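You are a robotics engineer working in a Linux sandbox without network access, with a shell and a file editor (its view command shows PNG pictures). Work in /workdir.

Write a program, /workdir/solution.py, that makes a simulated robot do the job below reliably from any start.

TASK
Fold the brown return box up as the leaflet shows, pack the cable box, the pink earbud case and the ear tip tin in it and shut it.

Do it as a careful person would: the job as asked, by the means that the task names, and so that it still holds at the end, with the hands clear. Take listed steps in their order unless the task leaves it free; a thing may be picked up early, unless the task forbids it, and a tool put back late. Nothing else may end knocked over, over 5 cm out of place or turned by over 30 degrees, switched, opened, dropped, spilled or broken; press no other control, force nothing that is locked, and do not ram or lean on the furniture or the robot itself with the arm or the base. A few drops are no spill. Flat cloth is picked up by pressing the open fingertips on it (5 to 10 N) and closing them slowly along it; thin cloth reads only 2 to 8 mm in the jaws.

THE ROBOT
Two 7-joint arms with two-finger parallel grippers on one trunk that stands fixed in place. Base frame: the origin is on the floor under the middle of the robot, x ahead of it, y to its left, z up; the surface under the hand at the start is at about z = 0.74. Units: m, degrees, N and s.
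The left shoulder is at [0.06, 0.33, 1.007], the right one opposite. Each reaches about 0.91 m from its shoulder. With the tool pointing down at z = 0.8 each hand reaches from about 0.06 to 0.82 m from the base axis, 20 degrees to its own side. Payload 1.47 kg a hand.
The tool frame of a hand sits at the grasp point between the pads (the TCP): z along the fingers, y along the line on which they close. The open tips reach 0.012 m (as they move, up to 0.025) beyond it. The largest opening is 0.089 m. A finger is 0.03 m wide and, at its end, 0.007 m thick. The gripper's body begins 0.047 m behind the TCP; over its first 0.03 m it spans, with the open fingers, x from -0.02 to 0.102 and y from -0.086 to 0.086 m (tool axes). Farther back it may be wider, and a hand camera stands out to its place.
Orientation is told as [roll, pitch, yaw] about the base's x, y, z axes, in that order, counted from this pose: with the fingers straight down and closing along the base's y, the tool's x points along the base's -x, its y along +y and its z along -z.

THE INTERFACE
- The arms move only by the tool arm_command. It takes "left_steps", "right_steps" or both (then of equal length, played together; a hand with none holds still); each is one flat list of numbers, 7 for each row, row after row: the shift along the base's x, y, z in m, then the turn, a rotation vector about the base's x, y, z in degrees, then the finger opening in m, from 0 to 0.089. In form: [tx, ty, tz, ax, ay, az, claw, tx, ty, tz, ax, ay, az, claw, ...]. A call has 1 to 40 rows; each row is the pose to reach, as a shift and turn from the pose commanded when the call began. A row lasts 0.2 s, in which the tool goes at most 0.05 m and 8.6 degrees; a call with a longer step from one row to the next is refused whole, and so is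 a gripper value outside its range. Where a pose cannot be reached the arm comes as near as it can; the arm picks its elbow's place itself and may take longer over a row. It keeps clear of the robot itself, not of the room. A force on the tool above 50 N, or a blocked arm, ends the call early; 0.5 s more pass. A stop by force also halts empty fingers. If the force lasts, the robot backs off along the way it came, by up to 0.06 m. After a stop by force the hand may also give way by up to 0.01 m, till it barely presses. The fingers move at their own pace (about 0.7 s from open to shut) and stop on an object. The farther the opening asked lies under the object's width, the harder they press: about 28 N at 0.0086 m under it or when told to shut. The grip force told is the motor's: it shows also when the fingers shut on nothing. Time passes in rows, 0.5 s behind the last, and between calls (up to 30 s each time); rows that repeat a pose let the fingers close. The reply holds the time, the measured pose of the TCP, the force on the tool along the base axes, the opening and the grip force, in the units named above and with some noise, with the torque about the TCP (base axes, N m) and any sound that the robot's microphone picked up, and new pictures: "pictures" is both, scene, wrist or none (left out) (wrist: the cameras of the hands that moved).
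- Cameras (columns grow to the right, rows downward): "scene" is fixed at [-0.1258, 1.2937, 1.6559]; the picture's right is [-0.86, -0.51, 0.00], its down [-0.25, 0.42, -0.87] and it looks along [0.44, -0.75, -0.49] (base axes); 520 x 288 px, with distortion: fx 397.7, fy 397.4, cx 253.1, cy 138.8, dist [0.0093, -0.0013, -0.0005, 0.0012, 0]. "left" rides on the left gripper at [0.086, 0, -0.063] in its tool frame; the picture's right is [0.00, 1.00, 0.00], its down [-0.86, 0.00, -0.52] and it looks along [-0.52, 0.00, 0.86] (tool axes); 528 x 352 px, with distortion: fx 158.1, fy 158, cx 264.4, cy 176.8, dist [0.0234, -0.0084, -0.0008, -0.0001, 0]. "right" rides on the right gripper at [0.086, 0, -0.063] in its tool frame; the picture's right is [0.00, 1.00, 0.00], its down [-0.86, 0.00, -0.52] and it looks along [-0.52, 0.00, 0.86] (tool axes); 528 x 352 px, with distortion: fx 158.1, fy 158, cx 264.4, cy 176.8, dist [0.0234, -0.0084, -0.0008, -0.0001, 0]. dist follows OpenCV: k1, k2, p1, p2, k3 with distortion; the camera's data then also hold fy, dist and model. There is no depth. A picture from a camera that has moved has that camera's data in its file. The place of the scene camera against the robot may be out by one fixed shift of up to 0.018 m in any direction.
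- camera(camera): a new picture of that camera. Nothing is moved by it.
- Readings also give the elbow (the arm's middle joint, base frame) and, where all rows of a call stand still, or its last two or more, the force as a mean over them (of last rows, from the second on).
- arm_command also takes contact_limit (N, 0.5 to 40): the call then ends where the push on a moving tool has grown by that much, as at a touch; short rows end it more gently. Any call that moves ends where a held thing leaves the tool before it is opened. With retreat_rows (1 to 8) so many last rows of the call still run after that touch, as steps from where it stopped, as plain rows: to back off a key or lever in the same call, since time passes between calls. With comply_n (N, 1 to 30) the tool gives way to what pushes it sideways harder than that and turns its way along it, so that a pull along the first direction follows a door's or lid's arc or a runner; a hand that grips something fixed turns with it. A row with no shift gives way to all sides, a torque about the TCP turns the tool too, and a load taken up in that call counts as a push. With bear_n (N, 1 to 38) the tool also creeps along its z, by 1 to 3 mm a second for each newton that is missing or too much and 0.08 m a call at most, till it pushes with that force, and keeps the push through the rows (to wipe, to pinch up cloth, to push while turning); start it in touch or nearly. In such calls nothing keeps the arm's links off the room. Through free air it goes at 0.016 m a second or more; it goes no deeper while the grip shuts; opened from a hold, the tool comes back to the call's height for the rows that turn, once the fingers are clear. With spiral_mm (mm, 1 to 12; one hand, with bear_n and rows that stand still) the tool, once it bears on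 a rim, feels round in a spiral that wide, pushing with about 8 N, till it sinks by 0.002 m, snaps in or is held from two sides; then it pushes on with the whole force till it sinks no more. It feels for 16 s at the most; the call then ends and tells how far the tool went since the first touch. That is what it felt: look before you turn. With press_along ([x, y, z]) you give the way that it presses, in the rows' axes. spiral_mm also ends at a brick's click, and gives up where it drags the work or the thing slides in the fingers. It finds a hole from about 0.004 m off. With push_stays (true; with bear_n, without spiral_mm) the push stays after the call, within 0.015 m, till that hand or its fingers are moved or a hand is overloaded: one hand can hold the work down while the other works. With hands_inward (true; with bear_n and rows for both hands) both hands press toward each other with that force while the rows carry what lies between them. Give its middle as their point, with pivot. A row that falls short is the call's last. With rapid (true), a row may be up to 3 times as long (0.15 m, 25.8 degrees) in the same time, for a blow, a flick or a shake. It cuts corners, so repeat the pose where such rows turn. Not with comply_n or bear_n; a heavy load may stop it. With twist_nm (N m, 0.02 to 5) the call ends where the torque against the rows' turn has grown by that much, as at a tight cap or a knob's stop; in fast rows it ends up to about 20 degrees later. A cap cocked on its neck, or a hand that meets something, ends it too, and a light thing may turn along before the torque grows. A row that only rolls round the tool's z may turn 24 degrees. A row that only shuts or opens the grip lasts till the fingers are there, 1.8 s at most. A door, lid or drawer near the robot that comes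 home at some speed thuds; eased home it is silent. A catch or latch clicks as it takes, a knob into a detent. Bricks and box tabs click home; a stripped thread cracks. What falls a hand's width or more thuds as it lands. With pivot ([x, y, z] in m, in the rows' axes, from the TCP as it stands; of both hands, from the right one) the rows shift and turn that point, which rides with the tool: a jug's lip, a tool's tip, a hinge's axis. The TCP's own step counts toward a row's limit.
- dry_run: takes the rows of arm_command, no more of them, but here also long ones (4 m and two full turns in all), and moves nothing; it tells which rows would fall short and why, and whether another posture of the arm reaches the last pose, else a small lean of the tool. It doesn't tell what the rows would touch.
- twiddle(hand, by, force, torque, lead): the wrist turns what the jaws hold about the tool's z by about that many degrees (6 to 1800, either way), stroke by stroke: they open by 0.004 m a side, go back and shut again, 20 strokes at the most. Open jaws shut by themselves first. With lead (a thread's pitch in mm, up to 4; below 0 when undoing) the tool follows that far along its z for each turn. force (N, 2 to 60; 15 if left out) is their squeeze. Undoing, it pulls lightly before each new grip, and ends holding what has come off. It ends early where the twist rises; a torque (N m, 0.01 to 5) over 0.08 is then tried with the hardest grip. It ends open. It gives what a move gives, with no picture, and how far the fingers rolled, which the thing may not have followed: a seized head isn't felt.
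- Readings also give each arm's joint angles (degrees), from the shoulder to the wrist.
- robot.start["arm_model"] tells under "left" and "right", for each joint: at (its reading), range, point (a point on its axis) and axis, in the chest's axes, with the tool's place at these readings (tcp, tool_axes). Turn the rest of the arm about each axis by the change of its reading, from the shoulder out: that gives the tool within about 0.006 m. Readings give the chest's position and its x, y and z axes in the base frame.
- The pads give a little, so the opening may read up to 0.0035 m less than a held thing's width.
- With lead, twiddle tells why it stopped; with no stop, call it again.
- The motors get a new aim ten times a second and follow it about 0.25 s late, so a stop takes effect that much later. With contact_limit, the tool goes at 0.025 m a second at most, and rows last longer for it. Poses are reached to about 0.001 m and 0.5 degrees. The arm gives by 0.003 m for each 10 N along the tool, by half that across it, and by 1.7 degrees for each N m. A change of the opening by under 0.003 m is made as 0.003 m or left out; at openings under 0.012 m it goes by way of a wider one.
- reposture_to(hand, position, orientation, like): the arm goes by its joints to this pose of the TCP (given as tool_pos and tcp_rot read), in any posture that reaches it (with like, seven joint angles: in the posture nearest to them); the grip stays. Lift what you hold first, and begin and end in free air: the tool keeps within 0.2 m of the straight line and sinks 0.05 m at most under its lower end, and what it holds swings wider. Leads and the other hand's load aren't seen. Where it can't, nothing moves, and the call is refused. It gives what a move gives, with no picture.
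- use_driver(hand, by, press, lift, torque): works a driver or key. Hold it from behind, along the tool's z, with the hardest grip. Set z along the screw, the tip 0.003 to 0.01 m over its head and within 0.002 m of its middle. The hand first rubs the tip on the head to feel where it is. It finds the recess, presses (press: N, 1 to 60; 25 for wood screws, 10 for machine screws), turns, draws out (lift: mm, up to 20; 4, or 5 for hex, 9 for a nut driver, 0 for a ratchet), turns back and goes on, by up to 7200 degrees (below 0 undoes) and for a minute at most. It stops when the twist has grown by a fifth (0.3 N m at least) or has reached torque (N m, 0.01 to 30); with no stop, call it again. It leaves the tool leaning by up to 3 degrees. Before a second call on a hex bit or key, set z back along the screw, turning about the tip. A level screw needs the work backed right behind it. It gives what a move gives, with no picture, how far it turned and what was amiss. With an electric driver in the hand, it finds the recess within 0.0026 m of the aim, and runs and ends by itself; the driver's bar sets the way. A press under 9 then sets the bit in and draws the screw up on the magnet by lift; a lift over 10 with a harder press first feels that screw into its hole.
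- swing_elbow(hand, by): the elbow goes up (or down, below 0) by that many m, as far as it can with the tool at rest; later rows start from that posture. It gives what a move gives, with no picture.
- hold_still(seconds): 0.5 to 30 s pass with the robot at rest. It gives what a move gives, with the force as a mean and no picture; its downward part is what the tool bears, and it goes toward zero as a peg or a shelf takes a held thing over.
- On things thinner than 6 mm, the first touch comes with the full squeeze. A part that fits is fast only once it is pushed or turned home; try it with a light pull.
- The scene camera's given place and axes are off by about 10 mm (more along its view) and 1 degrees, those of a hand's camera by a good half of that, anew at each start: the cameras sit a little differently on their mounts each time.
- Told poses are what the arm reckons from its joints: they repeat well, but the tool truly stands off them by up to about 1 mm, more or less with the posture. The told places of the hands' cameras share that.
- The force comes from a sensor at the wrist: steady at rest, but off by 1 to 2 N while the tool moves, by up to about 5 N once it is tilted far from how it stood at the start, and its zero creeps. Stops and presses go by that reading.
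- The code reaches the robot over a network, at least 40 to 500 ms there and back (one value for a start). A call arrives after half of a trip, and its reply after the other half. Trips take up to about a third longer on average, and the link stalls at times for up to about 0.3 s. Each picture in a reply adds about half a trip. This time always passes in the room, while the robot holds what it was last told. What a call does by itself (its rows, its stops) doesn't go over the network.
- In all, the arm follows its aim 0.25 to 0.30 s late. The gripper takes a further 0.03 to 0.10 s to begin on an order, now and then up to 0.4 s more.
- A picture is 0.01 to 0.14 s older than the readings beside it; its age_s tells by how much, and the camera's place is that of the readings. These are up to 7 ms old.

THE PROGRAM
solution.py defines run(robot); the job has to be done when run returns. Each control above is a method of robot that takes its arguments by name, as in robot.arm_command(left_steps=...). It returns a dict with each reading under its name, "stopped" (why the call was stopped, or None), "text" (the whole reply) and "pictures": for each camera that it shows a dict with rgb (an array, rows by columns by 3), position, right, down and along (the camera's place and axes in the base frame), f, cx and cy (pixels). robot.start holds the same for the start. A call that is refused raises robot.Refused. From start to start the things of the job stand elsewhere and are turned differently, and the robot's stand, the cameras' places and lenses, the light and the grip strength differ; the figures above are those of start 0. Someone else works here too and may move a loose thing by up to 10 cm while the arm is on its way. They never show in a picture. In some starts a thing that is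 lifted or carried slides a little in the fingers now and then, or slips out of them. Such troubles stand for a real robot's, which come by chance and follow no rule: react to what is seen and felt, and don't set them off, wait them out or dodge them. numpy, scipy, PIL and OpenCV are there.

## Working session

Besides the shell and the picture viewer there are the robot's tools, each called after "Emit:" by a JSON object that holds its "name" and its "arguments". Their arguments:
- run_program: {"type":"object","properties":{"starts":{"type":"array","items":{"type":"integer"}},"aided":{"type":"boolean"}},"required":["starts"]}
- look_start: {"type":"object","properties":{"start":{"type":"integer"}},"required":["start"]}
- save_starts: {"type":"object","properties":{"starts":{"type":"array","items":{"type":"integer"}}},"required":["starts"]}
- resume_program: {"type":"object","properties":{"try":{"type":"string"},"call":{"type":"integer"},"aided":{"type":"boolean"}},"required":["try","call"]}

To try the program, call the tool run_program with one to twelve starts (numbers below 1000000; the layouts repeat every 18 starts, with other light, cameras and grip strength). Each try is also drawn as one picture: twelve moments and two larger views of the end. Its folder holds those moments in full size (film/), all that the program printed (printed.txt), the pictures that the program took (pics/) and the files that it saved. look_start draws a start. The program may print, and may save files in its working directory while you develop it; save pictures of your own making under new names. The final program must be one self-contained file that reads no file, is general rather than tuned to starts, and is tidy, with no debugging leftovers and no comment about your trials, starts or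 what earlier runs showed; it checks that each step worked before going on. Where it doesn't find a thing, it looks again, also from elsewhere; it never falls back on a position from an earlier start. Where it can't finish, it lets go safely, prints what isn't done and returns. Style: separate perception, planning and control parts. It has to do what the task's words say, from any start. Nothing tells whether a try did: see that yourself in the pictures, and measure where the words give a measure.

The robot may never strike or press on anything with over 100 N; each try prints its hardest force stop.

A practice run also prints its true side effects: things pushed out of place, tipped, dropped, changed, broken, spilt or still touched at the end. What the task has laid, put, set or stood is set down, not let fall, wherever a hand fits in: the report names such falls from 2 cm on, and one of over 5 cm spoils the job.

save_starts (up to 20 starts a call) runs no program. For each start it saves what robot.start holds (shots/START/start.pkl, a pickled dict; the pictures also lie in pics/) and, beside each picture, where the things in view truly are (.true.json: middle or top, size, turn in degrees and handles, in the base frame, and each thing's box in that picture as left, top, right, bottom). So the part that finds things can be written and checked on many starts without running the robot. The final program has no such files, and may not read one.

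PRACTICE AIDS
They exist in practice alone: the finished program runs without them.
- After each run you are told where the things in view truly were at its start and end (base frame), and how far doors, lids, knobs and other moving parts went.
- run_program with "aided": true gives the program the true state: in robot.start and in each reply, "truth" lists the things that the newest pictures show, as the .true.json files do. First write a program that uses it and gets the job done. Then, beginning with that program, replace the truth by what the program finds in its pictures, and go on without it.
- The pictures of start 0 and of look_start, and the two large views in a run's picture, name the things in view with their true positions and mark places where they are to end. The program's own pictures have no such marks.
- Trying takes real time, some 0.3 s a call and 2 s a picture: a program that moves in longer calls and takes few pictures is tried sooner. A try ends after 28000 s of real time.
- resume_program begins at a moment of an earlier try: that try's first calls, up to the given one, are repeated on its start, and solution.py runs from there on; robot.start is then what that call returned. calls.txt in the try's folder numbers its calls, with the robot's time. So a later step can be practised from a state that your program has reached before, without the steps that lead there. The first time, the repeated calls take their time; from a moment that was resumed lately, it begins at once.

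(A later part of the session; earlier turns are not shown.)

View /workdir/v/ortho13.png

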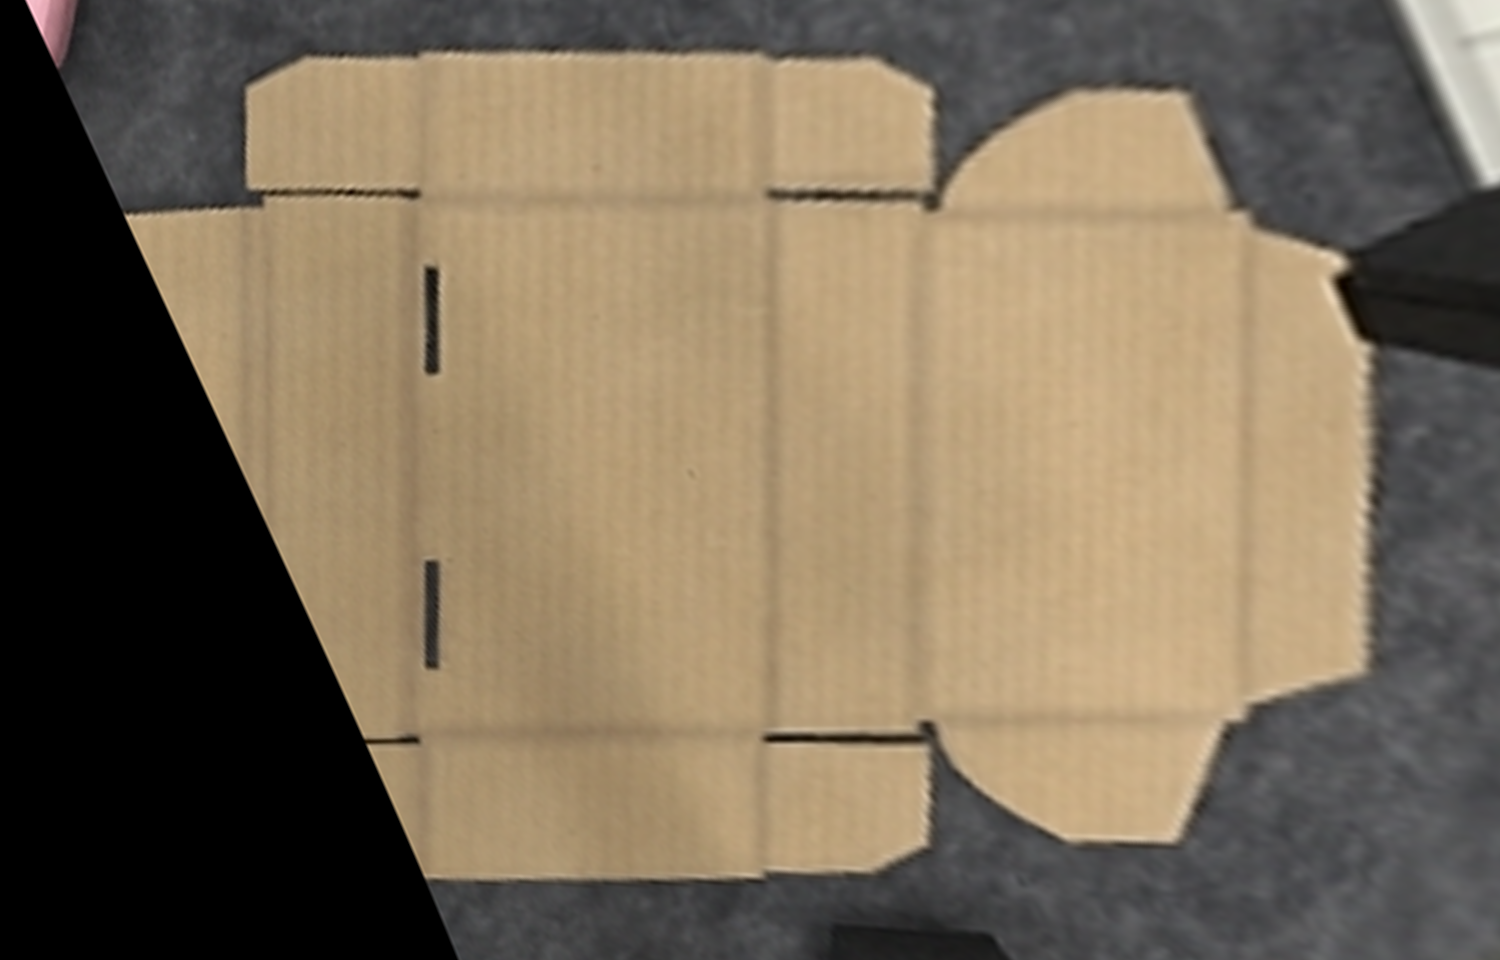

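```bash
cd /workdir; cat > dev/lib.py <<'E'
import numpy as np, cv2, json
from scipy.spatial.transform import Rotation as Rot
R0=np.diag([-1.,1,-1])
HANDS=('left','right')
ZT=0.74
def rpy2R(r): return Rot.from_euler('xyz',r,degrees=True).as_matrix()@R0
def R2rpy(R): return Rot.from_matrix(R@R0).as_euler('xyz',degrees=True)
def rot(ax,deg):
    ax={'u':[1,0,0],'v':[0,1,0],'z':[0,0,1]}[ax] if isinstance(ax,str) else ax
    ax=np.array(ax,float); return Rot.from_rotvec(ax/np.linalg.norm(ax)*deg,degrees=True).as_matrix()
def ext(w):
    "mm"
    s=(w/2+26.0-35)/55
    return 12+55*np.sqrt(1-s*s)-42.04
SHORT={'left side':'LS','right side':'RS','left front ear':'LF','right front ear':'RF','left back ear':'LB','right back ear':'RB','front wall':'FW','wall top':'WT','inner wall':'IW','back wall':'BW','lid':'LID','left lid wing':'LW','right lid wing':'RW','lid flap':'FL'}
class P:
    "pose in box frame: mm"
    def __init__(s,p,R,w): s.p=np.array(p,float); s.R=np.array(R); s.w=float(w)
    def __add__(s,d): return P(s.p+np.array(d),s.R,s.w)
    def open(s,w): return P(s.p,s.R,w)
    def turn(s,R,about): a=np.array(about,float); return P(a+R@(s.p-a),R@s.R,s.w)
def tip(p,R,w=0,x=0,y=0,z=0):
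    "pose with the tool point (x,y,tip+z) at p"
    return P(np.array(p,float)-R@np.array([x,y,ext(w)+z]),R,w)
def ori(yaw=0,tu=0,tv=0):
    "yaw first, then lean: top of the tool leans toward +u by tu, toward +v by tv"
    return rot('v',tu)@rot('u',-tv)@rot('z',yaw)@R0
class Rig:
    def __init__(s,robot):
        s.robot=robot; s.last=robot.start; s.n=0
        s.cmd={}; 
        for h in HANDS: s.sync(h); 
        s.w={h:s.last[h+'_opening']*1000 for h in HANDS}
        s.o=np.array([0,0,ZT]); s.B=np.eye(3); s.truth={}
        s.note(robot.start)
    def sync(s,h): s.cmd[h]=(np.array(s.last[h+'_tool_pos']),rpy2R(s.last[h+'_tcp_rot']))
    def frame(s,x,y,a): s.o=np.array([x,y,ZT]); s.B=rot('z',np.degrees(a))
    def note(s,r):
        s.last=r
        if r.get('truth') and r.get('pictures'):
            T=r['truth']; T=T['things'] if isinstance(T,dict) else T
            s.truth={t['name']:t for t in T}
    def true_frame(s):
        b=s.truth['brown return box']; a=np.radians(b['yaw']+90)
        ref={'back wall':(61.6,0),'front wall':(-61.6,0),'left side':(0,91.5),'right side':(0,-91.5)}
        A=[(0,0)];Bp=[b['centre'][:2]]
        for n,p in ref.items():
            t=s.truth.get('brown return box '+n)
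            if t: A.append(p);Bp.append(t['pivot'][:2])
        A=np.array(A)/1000;Bp=np.array(Bp); c=Bp.mean(0)-rot('z',np.degrees(a))[:2,:2]@A.mean(0)
        if len(A)>=4:
            H=(A-A.mean(0)).T@(Bp-Bp.mean(0)); a=np.arctan2(H[0,1]-H[1,0],H[0,0]+H[1,1])
            c=Bp.mean(0)-rot('z',np.degrees(a))[:2,:2]@A.mean(0)
        return c[0],c[1],a
    def toB(s,p): return s.B.T@(np.array(p)-s.o)*1000
    def at(s,h): p,R=s.cmd[h]; return P(s.toB(p),s.B.T@R,s.w[h])
    def meas(s,h): return P(s.toB(s.last[h+'_tool_pos']),s.B.T@rpy2R(s.last[h+'_tcp_rot']),s.last[h+'_opening']*1000)
    def force(s,h): return s.B.T@np.array(s.last[h+'_force'])
    def angles(s):
        out=' '.join(f"{v}={s.truth['brown return box '+k]['now']:.0f}" for k,v in SHORT.items() if 'brown return box '+k in s.truth and abs(s.truth['brown return box '+k]['now'])>0.6)
        b=s.truth.get('brown return box')
        if b: out+=f" | box {np.round(s.toB(b['centre'])).astype(int).tolist()} yaw {(b['yaw']+90-np.degrees(np.arctan2(s.B[1,0],s.B[0,0]))+180)%360-180:.0f} tilt {b['tilt']}"
        return out
    def look(s,tag='',cam='scene'):
        r=s.robot.camera(camera=cam); s.n+=1
        if r.get('truth'):
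            T=r['truth']; T=T['things'] if isinstance(T,dict) else T
            s.truth={t['name']:t for t in T}
        if tag is not None: print(f'#{s.n} {tag}: {s.angles()}')
        return r
    def wait(s,t): s.n+=1; s.last=s.robot.hold_still(seconds=t)
    def go(s,left=None,right=None,step=30,deg=7,hold=0,tag=None,**kw):
        paths={h:([p] if isinstance(p,P) else list(p)) for h,p in (('left',left),('right',right)) if p is not None}
        m=max(len(p) for p in paths.values())
        for h in paths: paths[h]=[s.at(h)]+paths[h]+[paths[h][-1]]*(m-len(paths[h]))
        rows={h:[] for h in paths}
        for k in range(m):
            n=1
            for h,p in paths.items():
                a,b=p[k],p[k+1]
                n=max(n,np.linalg.norm(b.p-a.p)/step,np.degrees(Rot.from_matrix(b.R@a.R.T).magnitude())/deg)
            n=int(np.ceil(n-1e-6))
            for h,p in paths.items():
                a,b=p[k],p[k+1]; rv=Rot.from_matrix(b.R@a.R.T).as_rotvec()
                for i in range(1,n+1):
                    rows[h].append(P(a.p+(b.p-a.p)*i/n,Rot.from_rotvec(rv*i/n).as_matrix()@a.R,a.w+(b.w-a.w)*i/n))
        for h in rows: rows[h]+=[rows[h][-1]]*hold
        N=len(next(iter(rows.values()))); i0=0; pics=kw.pop('pictures',None)
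        while i0<N:
            i1=min(N,i0+40); args={}
            for h in rows:
                p0,Ra=s.cmd[h]
                for i in range(i0,i1):
                    if np.degrees(Rot.from_matrix(s.B@rows[h][i].R@Ra.T).magnitude())>170: i1=i;break
            for h in rows:
                p0,Ra=s.cmd[h]; fl=[]
                for q in rows[h][i0:i1]:
                    fl+=list(s.o+s.B@q.p/1000-p0)+list(Rot.from_matrix(s.B@q.R@Ra.T).as_rotvec(degrees=True))+[min(max(q.w,0),89)/1000]
                args[h+'_steps']=[float(x) for x in fl]
            if pics and i1==N: args['pictures']=pics
            r=s.robot.arm_command(**args,**kw); s.n+=1; s.note(r)
            extra=[l for l in r['text'].split('\n') if l and not l.split(':')[0].replace(' ','_') in KNOWN and 'joints allow' not in l and not l.startswith('truth')]
            bad=r['stopped'] or 'out of reach' in r['text']
            for h in rows:
                q=rows[h][i1-1]; s.cmd[h]=(s.o+s.B@q.p/1000,s.B@q.R); s.w[h]=q.w
                if bad or 'bear_n' in kw or 'comply_n' in kw: s.sync(h)
            if extra or r['stopped']: print(f'#{s.n} !!',r['stopped'] or '',[e[:230] for e in extra])
            if bad: break
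            i0=i1
        if tag is not None:
            print(f'#{s.n} {tag}:',' '.join(f"{h[0].upper()} err{np.round(s.meas(h).p-rows[h][-1].p,1).tolist()} F{np.round(s.force(h),1).tolist()} w{s.meas(h).w:.1f}" for h in rows), s.angles() if pics else '')
        return not bad
    def repost(s,h,q,like=None):
        kw={'like':[float(x) for x in like]} if like is not None else {}
        r=s.robot.reposture_to(hand=h,position=[float(x) for x in s.o+s.B@q.p/1000],orientation=[float(x) for x in R2rpy(s.B@q.R)],**kw); s.n+=1
        s.last=r; s.wait(0.5); s.sync(h)
        print(f'#{s.n} repost',h,r[h+'_joint angles'])
KNOWN={'time_s','chest_position','chest_axes'}|{h+'_'+k for h in HANDS for k in ('tool_pos','tcp_rot','force','torque','opening','grasp_force','joint_angles','elbow')}
E
cat > solution.py <<'E'
import sys; sys.path.insert(0,'/workdir/dev')
from lib import *
def run(robot):
    g=Rig(robot); g.frame(*g.true_frame()); print(g.o,g.B[:2,0])
    Rr=ori(0,0,-30); Rl=ori(0,0,15)
    g.go(left=tip([0,160,60],Rl),right=tip([0,-20,60],Rr,y=-7),tag='above')
    g.go(left=tip([0,155,10],Rl),right=tip([0,-20,8],Rr,y=-7),hold=2,tag='near')
    g.go(right=[g.at('right')]*6,bear_n=12,push_stays=True,press_along=[0,0,-1],tag='press')
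    print(g.meas('right').p-tip([0,-20,0],Rr,y=-7).p)
    g.go(left=tip([0,155,-3],Rl,y=7),step=1,contact_limit=2,tag='touch')
    z0=(g.meas('left').p-tip([0,155,0],Rl,y=7).p); print(z0)
    g.go(left=tip([0,155,z0[2]+0.5],Rl,y=7),hold=2,tag='up')
    for v in (144,142,141,140,139):
        g.go(left=tip([0,v,z0[2]+2.5],Rl,y=-7*0-7)+[0,0,1.5],hold=2,tag=f'v{v}')
    g.look('pushed')
    for a in (5,10,20,30):
        r=np.radians(a)
        g.go(left=tip([0,91.5+47*np.cos(r),3+50*np.sin(r)],Rl,y=-7),step=2,hold=2,tag=f'a{a}',pictures='both')
E
```

```text
(no output)
```

Emit:
{"name": "run_program", "arguments": {"starts": [6], "aided": true}}

```text
start 6: the program ran to its end; ended at 29 s after 15 calls; force stops 0; side effects: return box is still touched; picture: runs/004_start6/film.png
truly, at the start (base frame, m): brown return box middle [0.467, -0.02, 0.741], turned -91.0 degrees; cable box middle [0.39, -0.194, 0.749], turned -149.0 degrees; brown return box inside top [0.468, -0.02, 0.743], turned -91.0 degrees; pink earbud case middle [0.346, 0.255, 0.751], turned -137.0 degrees; ear tip tin middle [0.297, -0.146, 0.748], turned 17.0 degrees; brown return box left side middle [0.468, 0.096, 0.741], turned to 0.0 degrees (shut 90.0, open 0.0); brown return box left front ear middle [0.381, 0.097, 0.741], turned to -0.0 degrees (shut 90.0, open 0.0); brown return box left back ear middle [0.555, 0.095, 0.741], turned to 0.0 degrees (shut 90.0, open 0.0); brown return box front wall middle [0.38, -0.019, 0.741], turned to -0.0 degrees (shut 90.0, open 0.0); brown return box right side middle [0.465, -0.137, 0.741], turned to 0.0 degrees (shut 90.0, open 0.0); brown return box right front ear middle [0.378, -0.136, 0.741], turned to -0.0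 degrees (shut 90.0, open 0.0); brown return box wall top middle [0.352, -0.019, 0.741], turned to -0.0 degrees (shut 90.0, open 0.0); brown return box back wall middle [0.554, -0.021, 0.741], turned to -0.0 degrees (shut 90.0, open 0.0); brown return box inner wall middle [0.324, -0.018, 0.741], turned to -0.0 degrees (shut 90.0, open 0.0); brown return box left lid wing middle [0.639, 0.083, 0.741], turned to 0.0 degrees (shut 90.0, open 0.0); brown return box right back ear middle [0.551, -0.138, 0.741], turned to 0.0 degrees (shut 90.0, open 0.0)
truly, at the end (base frame, m): brown return box middle [0.467, -0.02, 0.741], turned -91.0 degrees; cable box middle [0.39, -0.194, 0.749], turned -149.0 degrees; brown return box inside top [0.469, -0.02, 0.743], turned -91.0 degrees; pink earbud case middle [0.346, 0.255, 0.751], turned -137.0 degrees; ear tip tin middle [0.297, -0.146, 0.748], turned 17.0 degrees; brown return box left side middle [0.469, 0.097, 0.741], turned to 0.0 degrees (shut 90.0, open 0.0); brown return box front wall middle [0.38, -0.019, 0.741], turned to 0.0 degrees (shut 90.0, open 0.0); brown return box back wall middle [0.554, -0.021, 0.741], turned to 0.0 degrees (shut 90.0, open 0.0); brown return box right side middle [0.465, -0.137, 0.741], turned to 0.0 degrees (shut 90.0, open 0.0); brown return box left front ear middle [0.381, 0.098, 0.742], turned to -0.0 degrees (shut 90.0, open 0.0); brown return box left back ear middle [0.555, 0.095, 0.741], turned to 0.0 degrees (shut 90.0, open 0.0); brown return box wall top middle [0.352, -0.018, 0.742], turned to -0.0 degrees (shut 90.0, open 0.0); brown return box right back ear middle [0.552, -0.138, 0.742], turned to 0.0 degrees (shut 90.0, open 0.0); brown return box right front ear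 middle [0.378, -0.135, 0.742], turned to -0.0 degrees (shut 90.0, open 0.0); brown return box inner wall middle [0.324, -0.018, 0.742], turned to -0.0 degrees (shut 90.0, open 0.0); brown return box lid middle [0.635, -0.022, 0.742], turned to -0.0 degrees (shut 90.0, open 0.0)
truly, parts that move: brown return box left side turns from 90 (shut) to 0 (open) degrees: 0 at the start, 0 to 0 on the way, 0 at the end; brown return box left front ear turns from 90 (shut) to 0 (open) degrees: -0 at the start, -0 to -0 on the way, -0 at the end; brown return box left back ear turns from 90 (shut) to 0 (open) degrees: 0 at the start, 0 to 0 on the way, 0 at the end; brown return box front wall turns from 90 (shut) to 0 (open) degrees: -0 at the start, -0 to -0 on the way, 0 at the end; brown return box right side turns from 90 (shut) to 0 (open) degrees: 0 at the start, 0 to 0 on the way, 0 at the end; brown return box right front ear turns from 90 (shut) to 0 (open) degrees: -0 at the start, -0 to -0 on the way, -0 at the end; brown return box wall top turns from 90 (shut) to 0 (open) degrees: -0 at the start, -0 to -0 on the way, -0 at the end; brown return box back wall turns from 90 (shut) to 0 (open) degrees: -0 at the start, -0 to -0 on the way, 0 at the end
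0.1, -7.6] F[-3.2, -3.1, 10.9] w0.0 
[0.02607343 0.14541784 0.42604263]
#4 !! stopped in row 14 (left hand): the force on the tool changed by as much as was asked; the commanded pose now lies on the row's line, as far along as the tool got ['right_still pressing with: 12', "stopped in row 14 (left hand): the force on the tool changed by as much as was asked; the commanded pose now lies on the row's line, as far along as the tool got"]
#4 touch: L err[0.1, 0.4, 2.7] F[0.2, 0.0, -0.2] w0.0 
[ 0.14983003  0.40739742 -0.30514304]
#5 !!  ['left_mean force: [0.2, -0.06, -0.48]', 'right_mean force: [-3.42, -3.26, 12.22]', 'right_still pressing with: 12']
#5 up: L err[-0.2, 0.5, -0.5] F[0.1, 0.0, -0.4] w0.0 
#6 !!  ['left_mean force: [0.18, -0.19, -0.5]', 'right_mean force: [-3.33, -3.22, 12.17]', 'right_still pressing with: 12']
#6 v144: L err[-0.1, 0.9, -0.3] F[0.4, -0.1, -0.5] w0.0 
#7 !!  ['left_mean force: [0.17, -0.1, -0.52]', 'right_mean force: [-3.3, -3.16, 12.15]', 'right_still pressing with: 12']
#7 v142: L err[-0.3, 0.8, -0.2] F[0.4, 0.1, -0.6] w0.0 
#8 !!  ['left_mean force: [0.16, 0.71, 0.51]', 'right_mean force: [-3.19, -3.13, 12.1]', 'right_still pressing with: 12']
#8 v141: L err[-0.6, 1.0, -0.6] F[-0.0, 0.8, 0.3] w0.0 
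#9 !!  ['left_mean force: [0.14, -0.06, -0.46]', 'right_mean force: [-3.14, -3.02, 12.11]', 'right_still pressing with: 12']
#9 v140: L err[-0.2, 0.5, -0.3] F[0.0, 0.0, -0.4] w0.0 
#10 !!  ['left_mean force: [0.03, 0.12, -0.28]', 'right_mean force: [-3.06, -2.93, 12.08]', 'right_still pressing with: 12']
#10 v139: L err[-0.8, 0.5, -0.2] F[0.0, -0.2, -0.2] w0.0 
#11 pushed:  | box [0, 0, 1] yaw -0 tilt 0
#12 !!  ['left_mean force: [0.09, -0.12, -0.46]', 'right_mean force: [-3.02, -2.85, 12.06]', 'right_still pressing with: 12']
#12 a5: L err[0.2, 1.2, -0.1] F[0.1, -0.1, -0.4] w0.0  | box [0, 0, 1] yaw -0 tilt 0
#13 !!  ['left_mean force: [0.11, 0.0, -0.38]', 'right_mean force: [-2.87, -2.7, 11.98]', 'right_still pressing with: 12']
#13 a10: L err[-0.6, 1.0, -0.4] F[0.2, 0.1, -0.3] w0.0  | box [0, 0, 1] yaw -0 tilt 0
#14 !!  ['left_mean force: [0.08, -0.03, -0.52]', 'right_mean force: [-2.82, -2.69, 11.97]', 'right_still pressing with: 12']
#14 a20: L err[-0.5, 0.9, -0.2] F[0.1, 0.1, -0.8] w0.0  | box [0, 0, 1] yaw -0 tilt 0
#15 !!  ['left_mean force: [0.12, 0.01, -0.56]', 'right_mean force: [-2.68, -2.57, 11.91]', 'right_still pressing with: 12']
#15 a30: L err[-0.6, 1.2, -0.8] F[-0.1, -0.0, -0.6] w0.0  | box [0, 0, 1] yaw -0 tilt 0
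```

```bash
cd /workdir; ls runs dev; cat runs/004_start6/calls.txt | head -20; head -8 runs/004_start6/printed.txt | cut -c1-400
```

```text
dev:
__pycache__
geo0.py
lib.py
poses.json

runs:
002_start8
003_start8
004_start6
1 2.8 s arm_command
2 4.4 s arm_command
3 6.4 s arm_command
4 10.1 s arm_command
5 11.5 s arm_command
6 13.0 s arm_command
7 14.4 s arm_command
8 15.8 s arm_command
9 17.2 s arm_command
10 18.6 s arm_command
11 19.0 s camera
12 20.8 s arm_command
13 23.0 s arm_command
14 25.6 s arm_command
15 28.1 s arm_command
[ 0.4668 -0.0202  0.74  ] [ 0.99992076 -0.01258879]
#1 above: L err[0.1, -0.2, 0.0] F[0.4, -0.1, -0.4] w0.0 R err[-0.2, -0.1, 0.1] F[-0.2, -0.1, 0.1] w0.0 
#2 !!  ['left_mean force: [0.45, -0.1, -0.67]', 'right_mean force: [0.37, -0.07, -0.24]']
#2 near: L err[-0.0, 0.1, 0.1] F[0.3, 0.0, -0.2] w0.0 R err[-0.1, -0.3, -0.6] F[-0.0, 0.1, 0.2] w0.0 
#3 !!  ['left_mean force: [0.32, -0.03, -0.44]', 'right_mean force: [-2.6, -2.61, 9.21]', 'right_still pressing with: 12']
#3 press: R err[0.0, 0.1, -7.6] F[-3.2, -3.1, 10.9] w0.0 
[0.02607343 0.14541784 0.42604263]
#4 !! stopped in row 14 (left hand): the force on the tool changed by as much as was asked; the commanded pose now lies on the row's line, as far along as the tool got ['right_still pressing with: 12', "stopped in row 14 (left hand): the force on the tool changed by as much as was asked; the commanded pose now lies on the row's line, as far along as the tool got"]
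```

View /workdir/runs/004_start6/film.png

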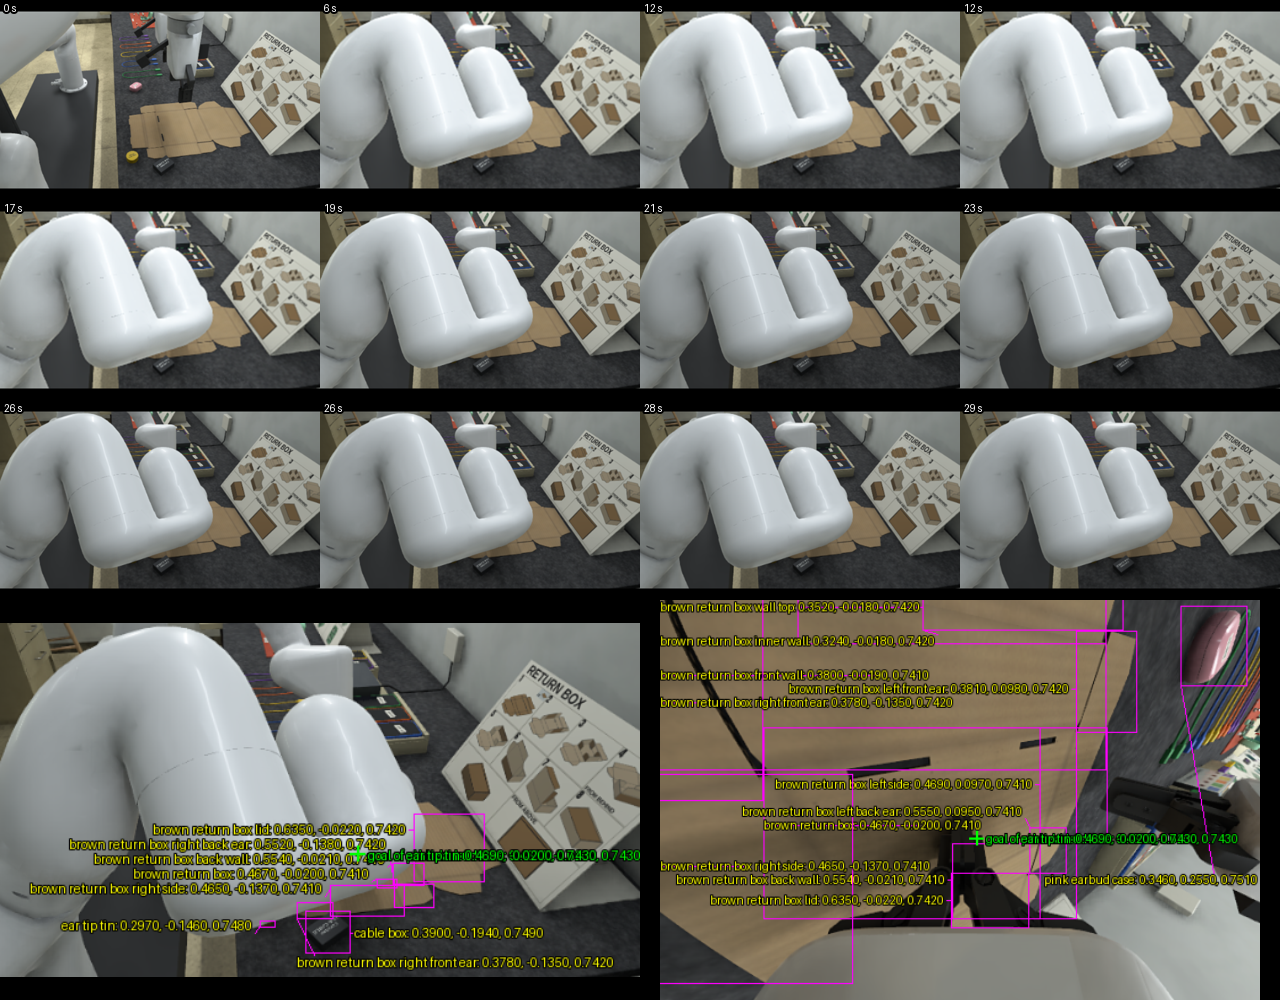

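```bash
cd /workdir; python3 - <<'E'
s=open('dev/lib.py').read()
s=s.replace("""and 'joints allow' not in l and""","""and 'joints allow' not in l and 'mean force' not in l and 'still pressing' not in l and""")
s=s.replace("""print(f'#{s.n} !!',r['stopped'] or '',[e[:230] for e in extra])""","""print(f'#{s.n} !!',[e[:170] for e in extra] or r['stopped'])""")
open('dev/lib.py','w').write(s)
E
cat > solution.py <<'E'
import sys; sys.path.insert(0,'/workdir/dev')
from lib import *
def run(robot):
    g=Rig(robot); g.frame(*g.true_frame())
    Rr=ori(0,0,-30); Rl=ori(0,0,0)
    g.go(left=tip([0,160,60],Rl),right=tip([0,-40,60],Rr,y=-7))
    g.go(left=tip([0,155,4],Rl),right=tip([0,-40,6],Rr,y=-7),hold=2)
    g.go(right=tip([0,-40,-1],Rr,y=-7),step=2,hold=2,tag='press')
    g.go(left=tip([0,155,-3],Rl),step=0.5,contact_limit=2,tag='touch')
    z0=(g.meas('left').p-tip([0,155,0],Rl).p)[2]; print(z0)
    for v in (144,142,141,140,139):
        g.go(left=tip([0,v,z0+1],Rl,y=-7),hold=2,tag=f'v{v}')
    def arc(a,r=47.5):
        t=np.radians(a); return tip([0,91.5+r*np.cos(t),z0+1+r*np.sin(t)],Rl,y=-7)
    for a in (5,10,20,30):
        g.go(left=arc(a),step=2,hold=2,tag=f'a{a}',pictures='wrist')
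    g.go(left=[tip([0,v,25],Rl,y=-7) for v in (110,)],step=3,hold=2,tag='70',pictures='wrist')
    g.go(left=tip([0,145,25],Rl,y=-7),step=5,hold=2,tag='rel',pictures='wrist')
    g.go(left=[tip([0,135,8],Rl,y=-7),tip([0,120,25],Rl,y=-7),tip([0,93,25],Rl,y=-7)],step=3,hold=2,tag='90',pictures='wrist')
    g.go(left=tip([0,135,25],Rl,y=-7),step=5,hold=2,tag='rel',pictures='wrist')
    g.wait(5); g.look('5s','left')
    g.go(left=[tip([0,93,25],Rl,y=-7),tip([0,78,25],Rl,y=-7)],step=3,hold=2,tag='120',pictures='wrist')
    g.go(left=tip([0,135,25],Rl,y=-7),step=5,hold=2,tag='rel',pictures='wrist')
    g.go(left=[tip([0,93,25],Rl,y=-7),tip([0,60,20],Rl,y=-7)],step=3,hold=2,tag='150',pictures='wrist')
    g.go(left=[tip([0,93,28],Rl,y=-7),tip([0,135,28],Rl,y=-7)],step=5,hold=2,tag='rel',pictures='wrist')
    g.wait(20); g.look('20s','left')
E
```

```text
(no output)
```

Emit:
{"name": "run_program", "arguments": {"starts": [6], "aided": true}}

```text
start 6: the program ran to its end; ended at 88 s after 25 calls; force stops 0; side effects: return box is still touched; picture: runs/005_start6/film.png
truly, at the start (base frame, m): brown return box middle [0.467, -0.02, 0.741], turned -91.0 degrees; cable box middle [0.39, -0.194, 0.749], turned -149.0 degrees; brown return box inside top [0.468, -0.02, 0.743], turned -91.0 degrees; pink earbud case middle [0.346, 0.255, 0.751], turned -137.0 degrees; ear tip tin middle [0.297, -0.146, 0.748], turned 17.0 degrees; brown return box left side middle [0.468, 0.096, 0.741], turned to 0.0 degrees (shut 90.0, open 0.0); brown return box left front ear middle [0.381, 0.097, 0.741], turned to -0.0 degrees (shut 90.0, open 0.0); brown return box left back ear middle [0.555, 0.095, 0.741], turned to 0.0 degrees (shut 90.0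, open 0.0); brown return box front wall middle [0.38, -0.019, 0.741], turned to -0.0 degrees (shut 90.0, open 0.0); brown return box right side middle [0.465, -0.137, 0.741], turned to 0.0 degrees (shut 90.0, open 0.0); brown return box right front ear middle [0.378, -0.136, 0.741], turned to -0.0 degrees (shut 90.0, open 0.0); brown return box wall top middle [0.352, -0.019, 0.741], turned to -0.0 degrees (shut 90.0, open 0.0); brown return box back wall middle [0.554, -0.021, 0.741], turned to -0.0 degrees (shut 90.0, open 0.0); brown return box inner wall middle [0.324, -0.018, 0.741], turned to -0.0 degrees (shut 90.0, open 0.0); brown return box left lid wing middle [0.639, 0.083, 0.741], turned to 0.0 degrees (shut 90.0, open 0.0); brown return box right back ear middle [0.551, -0.138, 0.741], turned to 0.0 degrees (shut 90.0, open 0.0)
truly, at the end (base frame, m): brown return box middle [0.467, -0.02, 0.741], turned -91.0 degrees; cable box middle [0.39, -0.194, 0.749], turned -149.0 degrees; brown return box inside top [0.469, -0.02, 0.743], turned -91.0 degrees; pink earbud case middle [0.346, 0.255, 0.751], turned -137.0 degrees; brown return box left side middle [0.468, 0.096, 0.741], turned to 0.0 degrees (shut 90.0, open 0.0); brown return box right side middle [0.465, -0.137, 0.741], turned to 0.0 degrees (shut 90.0, open 0.0); brown return box front wall middle [0.38, -0.019, 0.741], turned to -0.0 degrees (shut 90.0, open 0.0); brown return box back wall middle [0.554, -0.021, 0.741], turned to 0.0 degrees (shut 90.0, open 0.0); brown return box left front ear middle [0.381, 0.097, 0.742], turned to 0.0 degrees (shut 90.0, open 0.0); brown return box left back ear middle [0.555, 0.095, 0.742], turned to 0.0 degrees (shut 90.0, open 0.0); brown return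 box right back ear middle [0.551, -0.138, 0.741], turned to 0.0 degrees (shut 90.0, open 0.0); brown return box right front ear middle [0.378, -0.136, 0.742], turned to -0.0 degrees (shut 90.0, open 0.0); brown return box wall top middle [0.352, -0.019, 0.741], turned to -0.0 degrees (shut 90.0, open 0.0); brown return box inner wall middle [0.324, -0.018, 0.742], turned to -0.0 degrees (shut 90.0, open 0.0); brown return box lid middle [0.635, -0.023, 0.741], turned to -0.0 degrees (shut 90.0, open 0.0); brown return box left lid wing middle [0.639, 0.083, 0.741], turned to -0.0 degrees (shut 90.0, open 0.0)
truly, parts that move: brown return box left side turns from 90 (shut) to 0 (open) degrees: 0 at the start, 0 to 0 on the way, 0 at the end; brown return box left front ear turns from 90 (shut) to 0 (open) degrees: -0 at the start, -0 to -0 on the way, 0 at the end; brown return box left back ear turns from 90 (shut) to 0 (open) degrees: 0 at the start, 0 to 0 on the way, 0 at the end; brown return box front wall turns from 90 (shut) to 0 (open) degrees: -0 at the start, -0 to -0 on the way, -0 at the end; brown return box right side turns from 90 (shut) to 0 (open) degrees: 0 at the start, 0 to 0 on the way, 0 at the end; brown return box right front ear turns from 90 (shut) to 0 (open) degrees: -0 at the start, -0 to -0 on the way, -0 at the end; brown return box wall top turns from 90 (shut) to 0 (open) degrees: -0 at the start, -0 to -0 on the way, -0 at the end; brown return box back wall turns from 90 (shut) to 0 (open) degrees: -0 at the start, -0 to -0 on the way, 0 at the end
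#3 press: R err[-0.0, 0.1, 2.1] F[-1.6, -1.3, 4.8] w0.0 
#4 !! ["stopped in row 10 (left hand): the force on the tool changed by as much as was asked; the commanded pose now lies on the row's line, as far along as the tool got"]
#4 touch: L err[-0.4, -0.1, 3.2] F[-0.2, 0.1, 0.3] w0.0 
0.18136013499782422
#5 v144: L err[0.2, -0.3, -0.7] F[-0.3, 0.1, 0.0] w0.0 
#6 v142: L err[-0.1, -0.2, -0.7] F[-0.1, 0.2, -0.3] w0.0 
#7 v141: L err[1.0, 0.0, 0.0] F[0.4, 0.4, 1.1] w0.0 
#8 v140: L err[0.8, 0.0, 0.9] F[-0.3, 1.6, 2.6] w0.0 
#9 v139: L err[1.0, 0.5, 1.1] F[-0.5, 1.8, 2.9] w0.0 
#10 a5: L err[0.4, -0.6, -0.0] F[0.0, 0.0, -0.1] w0.0  | box [0, 0, 1] yaw -0 tilt 0
#11 a10: L err[-0.1, 0.1, 0.1] F[-0.0, 0.2, -0.1] w0.0  | box [0, 0, 1] yaw -0 tilt 0
#12 a20: L err[0.6, -0.1, 0.2] F[-0.2, -0.2, 0.1] w0.0  | box [0, 0, 1] yaw -0 tilt 0
#13 a30: L err[0.5, -0.2, -0.1] F[0.0, 0.0, -0.1] w0.0  | box [0, 0, 1] yaw -0 tilt 0
#14 70: L err[0.0, 0.0, -0.3] F[-0.1, -0.0, 0.0] w0.0  | box [0, 0, 1] yaw -0 tilt 0
#15 rel: L err[0.3, 0.4, -0.0] F[-0.1, -0.0, 0.2] w0.0  | box [0, 0, 1] yaw -0 tilt 0
#16 90: L err[0.1, 0.3, -0.2] F[-0.3, -0.1, 0.1] w0.0  | box [0, 0, 1] yaw -0 tilt 0
#17 rel: L err[0.6, 0.0, -0.3] F[0.0, -0.1, -0.3] w0.0  | box [0, 0, 1] yaw -0 tilt 0
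#19 5s:  | box [0, 0, 1] yaw -0 tilt 0
#20 120: L err[0.0, -0.4, -0.2] F[0.0, -0.1, -0.3] w0.0  | box [0, 0, 1] yaw -0 tilt 0
#21 rel: L err[-0.1, -0.3, -0.4] F[-0.1, -0.1, 0.2] w0.0  | box [0, 0, 1] yaw -0 tilt 0
#22 150: L err[0.7, 0.0, -0.2] F[-0.0, 0.3, -0.4] w0.0  | box [0, 0, 1] yaw -0 tilt 0
#23 rel: L err[0.0, 0.3, 0.1] F[0.0, 0.0, -0.4] w0.0  | box [0, 0, 1] yaw -0 tilt 0
#25 20s:  | box [0, 0, 1] yaw -0 tilt 0
```

```bash
cd /workdir; cat > solution.py <<'E'
import sys; sys.path.insert(0,'/workdir/dev')
from lib import *
def run(robot):
    g=Rig(robot); g.frame(0.47,-0.02,0)
    # left hand posed so that its fingers are seen side on by the right camera
    Rr=ori(90,0,-40)
    g.go(left=tip([0,200,200],ori(0),89),right=tip([0,-150,200],Rr,89))
    for name,Rl,w,p in (('side',ori(-90,0,35),20,[0,-20,110]),('side_open',ori(-90,0,35),89,[0,-20,110]),('flat',ori(0,0,35),0,[0,-20,110])):
        g.go(left=tip(np.array(p)+[0,80,0],Rl,w))
        g.go(left=tip(p,Rl,w),right=tip([0,-60,130],ori(90,0,-60),89),hold=2,tag=name)
        r=g.look(name,'right')
        pic=r['pictures']['right']
        import pickle; pickle.dump((pic,g.last['left_tool_pos'],g.last['left_tcp_rot'],g.last['left_opening']),open(name+'.pkl','wb'))
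        g.go(left=tip(np.array(p)+[0,80,0],Rl,w))
E
```

```text
(no output)
```

Emit:
{"name": "run_program", "arguments": {"starts": [6]}}

```text
start 6: the program ran to its end; ended at 20 s after 13 calls; force stops 0; side effects: none; picture: runs/006_start6/film.png
truly, at the start (base frame, m): brown return box middle [0.467, -0.02, 0.741], turned -91.0 degrees; cable box middle [0.39, -0.194, 0.749], turned -149.0 degrees; brown return box inside top [0.468, -0.02, 0.743], turned -91.0 degrees; pink earbud case middle [0.346, 0.255, 0.751], turned -137.0 degrees; ear tip tin middle [0.297, -0.146, 0.748], turned 17.0 degrees; brown return box left side middle [0.468, 0.096, 0.741], turned to 0.0 degrees (shut 90.0, open 0.0); brown return box left front ear middle [0.381, 0.097, 0.741], turned to -0.0 degrees (shut 90.0, open 0.0); brown return box left back ear middle [0.555, 0.095, 0.741], turned to 0.0 degrees (shut 90.0, open 0.0); brown return box front wall middle [0.38, -0.019, 0.741], turned to -0.0 degrees (shut 90.0, open 0.0); brown return box right side middle [0.465, -0.137, 0.741], turned to 0.0 degrees (shut 90.0, open 0.0); brown return box right front ear middle [0.378, -0.136, 0.741], turned to -0.0 degrees (shut 90.0, open 0.0); brown return box wall top middle [0.352, -0.019, 0.741], turned to -0.0 degrees (shut 90.0, open 0.0); brown return box back wall middle [0.554, -0.021, 0.741], turned to -0.0 degrees (shut 90.0, open 0.0); brown return box inner wall middle [0.324, -0.018, 0.741], turned to -0.0 degrees (shut 90.0, open 0.0); brown return box left lid wing middle [0.639, 0.083, 0.741], turned to 0.0 degrees (shut 90.0, open 0.0); brown return box right back ear middle [0.551, -0.138, 0.741], turned to 0.0 degrees (shut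 90.0, open 0.0)
truly, at the end (base frame, m): brown return box middle [0.467, -0.02, 0.741], turned -91.0 degrees; cable box middle [0.39, -0.194, 0.749], turned -149.0 degrees; brown return box inside top [0.468, -0.02, 0.743], turned -91.0 degrees; pink earbud case middle [0.346, 0.255, 0.751], turned -137.0 degrees; ear tip tin middle [0.297, -0.146, 0.748], turned 17.0 degrees; brown return box left side middle [0.468, 0.096, 0.741], turned to 0.0 degrees (shut 90.0, open 0.0); brown return box left back ear middle [0.555, 0.095, 0.741], turned to 0.0 degrees (shut 90.0, open 0.0); brown return box left front ear middle [0.381, 0.097, 0.741], turned to -0.0 degrees (shut 90.0, open 0.0); brown return box back wall middle [0.554, -0.021, 0.741], turned to -0.0 degrees (shut 90.0, open 0.0); brown return box front wall middle [0.38, -0.019, 0.741], turned to -0.0 degrees (shut 90.0, open 0.0); brown return box wall top middle [0.352, -0.019, 0.741], turned to -0.0 degrees (shut 90.0, open 0.0); brown return box inner wall middle [0.324, -0.018, 0.741], turned to -0.0 degrees (shut 90.0, open 0.0); brown return box left lid wing middle [0.639, 0.083, 0.741], turned to 0.0 degrees (shut 90.0, open 0.0); brown return box lid middle [0.635, -0.023, 0.741], turned to -0.0 degrees (shut 90.0, open 0.0); brown return box right side middle [0.465, -0.137, 0.741], turned to 0.0 degrees (shut 90.0, open 0.0); brown return box right front ear middle [0.378, -0.136, 0.741], turned to -0.0 degrees (shut 90.0, open 0.0)
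truly, parts that move: brown return box left side turns from 90 (shut) to 0 (open) degrees: 0 at the start, 0 to 0 on the way, 0 at the end; brown return box left front ear turns from 90 (shut) to 0 (open) degrees: -0 at the start, -0 to -0 on the way, -0 at the end; brown return box left back ear turns from 90 (shut) to 0 (open) degrees: 0 at the start, 0 to 0 on the way, 0 at the end; brown return box front wall turns from 90 (shut) to 0 (open) degrees: -0 at the start, -0 to -0 on the way, -0 at the end; brown return box right side turns from 90 (shut) to 0 (open) degrees: 0 at the start, 0 to 0 on the way, 0 at the end; brown return box right front ear turns from 90 (shut) to 0 (open) degrees: -0 at the start, -0 to -0 on the way, -0 at the end; brown return box wall top turns from 90 (shut) to 0 (open) degrees: -0 at the start, -0 to -0 on the way, -0 at the end; brown return box back wall turns from 90 (shut) to 0 (open) degrees: -0 at the start, -0 to -0 on the way, -0 at the end
#1 !! ['right hand out of reach, approached as far as the arm can: row 11 (row 11: joint 2, 7 at its end (1 is at the shoulder); short by 0.006 m and 6.0 degrees)']
#2 !! ['left hand out of reach, approached as far as the arm can: row 12 (row 12: joint 7 at its end (1 is at the shoulder); short by 0.012 m and 8.0 degrees)']
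#3 !! ['left hand out of reach, approached as far as the arm can: row 1 (row 1: joint 7 at its end (1 is at the shoulder); short by 0.008 m and 3.0 degrees)', 'right hand out of reach, approached as far as the arm can: row 1 (row 1: joint 2, 7 at its end (1 is at the shoulder); short by 0.02 m and 6.0 degrees)']
#3 side: L err[-2.8, 94.6, 18.8] F[0.3, 0.0, -0.6] w19.5 R err[-12.1, -83.7, 94.0] F[0.2, -0.2, 0.4] w88.8 
#4 side: 
#5 !! ['left hand out of reach, approached as far as the arm can: row 1 (row 1: joint 7 at its end (1 is at the shoulder); short by 0.008 m and 7.0 degrees)']
#6 !! ['left hand out of reach, approached as far as the arm can: row 1 (row 1: joint 7 at its end (1 is at the shoulder); short by 0.012 m and 7.0 degrees)']
#7 !! ['left hand out of reach, approached as far as the arm can: row 1 (row 1: joint 7 at its end (1 is at the shoulder); short by 0.017 m and 3.0 degrees)', 'right hand out of reach, approached as far as the arm can: row 1 (row 1: joint 2, 7 at its end (1 is at the shoulder); short by 0.02 m and 6.0 degrees)']
#7 side_open: L err[-2.5, 101.3, 28.3] F[0.4, -0.2, -1.1] w88.8 R err[-11.9, -82.1, 93.3] F[0.0, 0.1, 0.2] w88.8 
#8 side_open: 
#9 !! ['left hand out of reach, approached as far as the arm can: row 1 (row 1: joint 7 at its end (1 is at the shoulder); short by 0.012 m and 7.0 degrees)']
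#11 !! ['right hand out of reach, approached as far as the arm can: row 1 (row 1: joint 2, 7 at its end (1 is at the shoulder); short by 0.02 m and 6.0 degrees)']
#11 flat: L err[0.6, 66.2, 0.6] F[0.4, 0.0, -1.1] w0.0 R err[-12.6, -80.8, 93.3] F[-0.1, 0.2, 0.1] w88.8 
#12 flat:
```

```bash
cd /workdir; cat > solution.py <<'E'
import sys; sys.path.insert(0,'/workdir/dev')
from lib import *
def run(robot):
    g=Rig(robot); g.frame(*g.true_frame())
    Rr=ori(0,0,-35); Rl=ori(0,0,7)
    def pad(v,z,R=Rl): return tip([0,v,z],R,89,y=44.4)
    g.go(left=pad(150,60),right=tip([0,-60,60],Rr,y=-7))
    g.go(left=pad(150,4),right=tip([0,-60,6],Rr,y=-7),hold=2)
    g.go(right=tip([0,-60,-2],Rr,y=-7),step=2,hold=2,tag='press')
    g.go(left=pad(150,-3),step=0.5,contact_limit=2,tag='touch')
    z0=(g.meas('left').p-pad(150,0).p)[2]; print(z0)
    for v in (144,142,141,140,139):
        g.go(left=pad(v,z0+0.7),hold=2,tag=f'v{v}')
    def arc(a,r=47.5):
        t=np.radians(a); return pad(91.5+r*np.cos(t),z0+0.7+r*np.sin(t),ori(0,0,7+a*0.7))
    for a in (5,10,20,30):
        g.go(left=arc(a),step=2,hold=2,tag=f'a{a}',pictures='wrist')
E
```

```text
(no output)
```

Emit:
{"name": "run_program", "arguments": {"starts": [6], "aided": true}}

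```text
start 6: the program ran to its end; ended at 26 s after 13 calls; force stops 0; side effects: return box is still touched; picture: runs/007_start6/film.png
truly, at the start (base frame, m): brown return box middle [0.467, -0.02, 0.741], turned -91.0 degrees; cable box middle [0.39, -0.194, 0.749], turned -149.0 degrees; brown return box inside top [0.468, -0.02, 0.743], turned -91.0 degrees; pink earbud case middle [0.346, 0.255, 0.751], turned -137.0 degrees; ear tip tin middle [0.297, -0.146, 0.748], turned 17.0 degrees; brown return box left side middle [0.468, 0.096, 0.741], turned to 0.0 degrees (shut 90.0, open 0.0); brown return box left front ear middle [0.381, 0.097, 0.741], turned to -0.0 degrees (shut 90.0, open 0.0); brown return box left back ear middle [0.555, 0.095, 0.741], turned to 0.0 degrees (shut 90.0, open 0.0); brown return box front wall middle [0.38, -0.019, 0.741], turned to -0.0 degrees (shut 90.0, open 0.0); brown return box right side middle [0.465, -0.137, 0.741], turned to 0.0 degrees (shut 90.0, open 0.0); brown return box right front ear middle [0.378, -0.136, 0.741], turned to -0.0 degrees (shut 90.0, open 0.0); brown return box wall top middle [0.352, -0.019, 0.741], turned to -0.0 degrees (shut 90.0, open 0.0); brown return box back wall middle [0.554, -0.021, 0.741], turned to -0.0 degrees (shut 90.0, open 0.0); brown return box inner wall middle [0.324, -0.018, 0.741], turned to -0.0 degrees (shut 90.0, open 0.0); brown return box left lid wing middle [0.639, 0.083, 0.741], turned to 0.0 degrees (shut 90.0, open 0.0); brown return box right back ear middle [0.551, -0.138, 0.741], turned to 0.0 degrees (shut 90.0, open 0.0)
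truly, at the end (base frame, m): brown return box middle [0.467, -0.02, 0.741], turned -91.0 degrees; cable box middle [0.39, -0.194, 0.749], turned -149.0 degrees; brown return box inside top [0.469, -0.02, 0.743], turned -91.0 degrees; pink earbud case middle [0.346, 0.255, 0.751], turned -137.0 degrees; ear tip tin middle [0.297, -0.146, 0.748], turned 17.0 degrees; brown return box right side middle [0.465, -0.137, 0.742], turned to 0.0 degrees (shut 90.0, open 0.0); brown return box left side middle [0.468, 0.096, 0.741], turned to -0.0 degrees (shut 90.0, open 0.0); brown return box right back ear middle [0.551, -0.138, 0.742], turned to 0.0 degrees (shut 90.0, open 0.0); brown return box right front ear middle [0.378, -0.136, 0.742], turned to 0.0 degrees (shut 90.0, open 0.0); brown return box left front ear middle [0.381, 0.097, 0.742], turned to 0.0 degrees (shut 90.0, open 0.0); brown return box left back ear middle [0.555, 0.095, 0.742], turned to 0.0 degrees (shut 90.0, open 0.0); brown return box front wall middle [0.38, -0.019, 0.741], turned to 0.0 degrees (shut 90.0, open 0.0); brown return box back wall middle [0.554, -0.021, 0.741], turned to 0.0 degrees (shut 90.0, open 0.0); brown return box wall top middle [0.352, -0.019, 0.742], turned to -0.0 degrees (shut 90.0, open 0.0); brown return box inner wall middle [0.324, -0.018, 0.742], turned to -0.0 degrees (shut 90.0, open 0.0); brown return box right lid wing middle [0.636, -0.128, 0.741], turned to 0.0 degrees (shut 90.0, open 0.0)
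truly, parts that move: brown return box left side turns from 90 (shut) to 0 (open) degrees: 0 at the start, 0 to 0 on the way, -0 at the end; brown return box left front ear turns from 90 (shut) to 0 (open) degrees: -0 at the start, -0 to -0 on the way, 0 at the end; brown return box left back ear turns from 90 (shut) to 0 (open) degrees: 0 at the start, 0 to 0 on the way, 0 at the end; brown return box front wall turns from 90 (shut) to 0 (open) degrees: -0 at the start, -0 to -0 on the way, 0 at the end; brown return box right side turns from 90 (shut) to 0 (open) degrees: 0 at the start, 0 to 0 on the way, 0 at the end; brown return box right front ear turns from 90 (shut) to 0 (open) degrees: -0 at the start, -0 to -0 on the way, 0 at the end; brown return box wall top turns from 90 (shut) to 0 (open) degrees: -0 at the start, -0 to -0 on the way, -0 at the end; brown return box back wall turns from 90 (shut) to 0 (open) degrees: -0 at the start, -0 to -0 on the way, 0 at the end
#3 press: R err[-0.0, -0.1, 2.8] F[-2.4, -1.9, 6.8] w0.0 
#4 !! ["stopped in row 9 (left hand): the force on the tool changed by as much as was asked; the commanded pose now lies on the row's line, as far along as the tool got"]
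#4 touch: L err[-0.1, -0.8, 3.7] F[0.1, -0.1, 0.3] w88.8 
0.7092881017363055
#5 v144: L err[-0.1, 0.9, -0.1] F[-0.0, 0.1, -0.3] w88.8 
#6 v142: L err[0.2, 0.6, -0.3] F[0.2, -0.2, -0.3] w88.8 
#7 v141: L err[0.1, 0.7, -0.3] F[0.0, -0.2, -0.3] w88.8 
#8 v140: L err[-0.1, 0.7, 0.5] F[-0.0, 1.0, 1.3] w88.8 
#9 v139: L err[0.3, 1.3, 0.4] F[-1.2, 1.6, 2.9] w88.8 
#10 a5: L err[0.8, 0.4, -0.0] F[0.0, -0.1, -0.4] w88.8  | box [0, 0, 1] yaw -0 tilt 0
#11 a10: L err[0.6, 0.8, -0.2] F[0.0, -0.1, -0.4] w88.8  | box [0, 0, 1] yaw -0 tilt 0
#12 a20: L err[-0.2, 0.6, 0.1] F[-0.0, 0.2, -0.6] w88.8  | box [0, 0, 1] yaw -0 tilt 0
#13 a30: L err[-0.2, 0.6, -0.5] F[0.3, -0.2, -0.9] w88.8  | box [0, 0, 1] yaw -0 tilt 0
```

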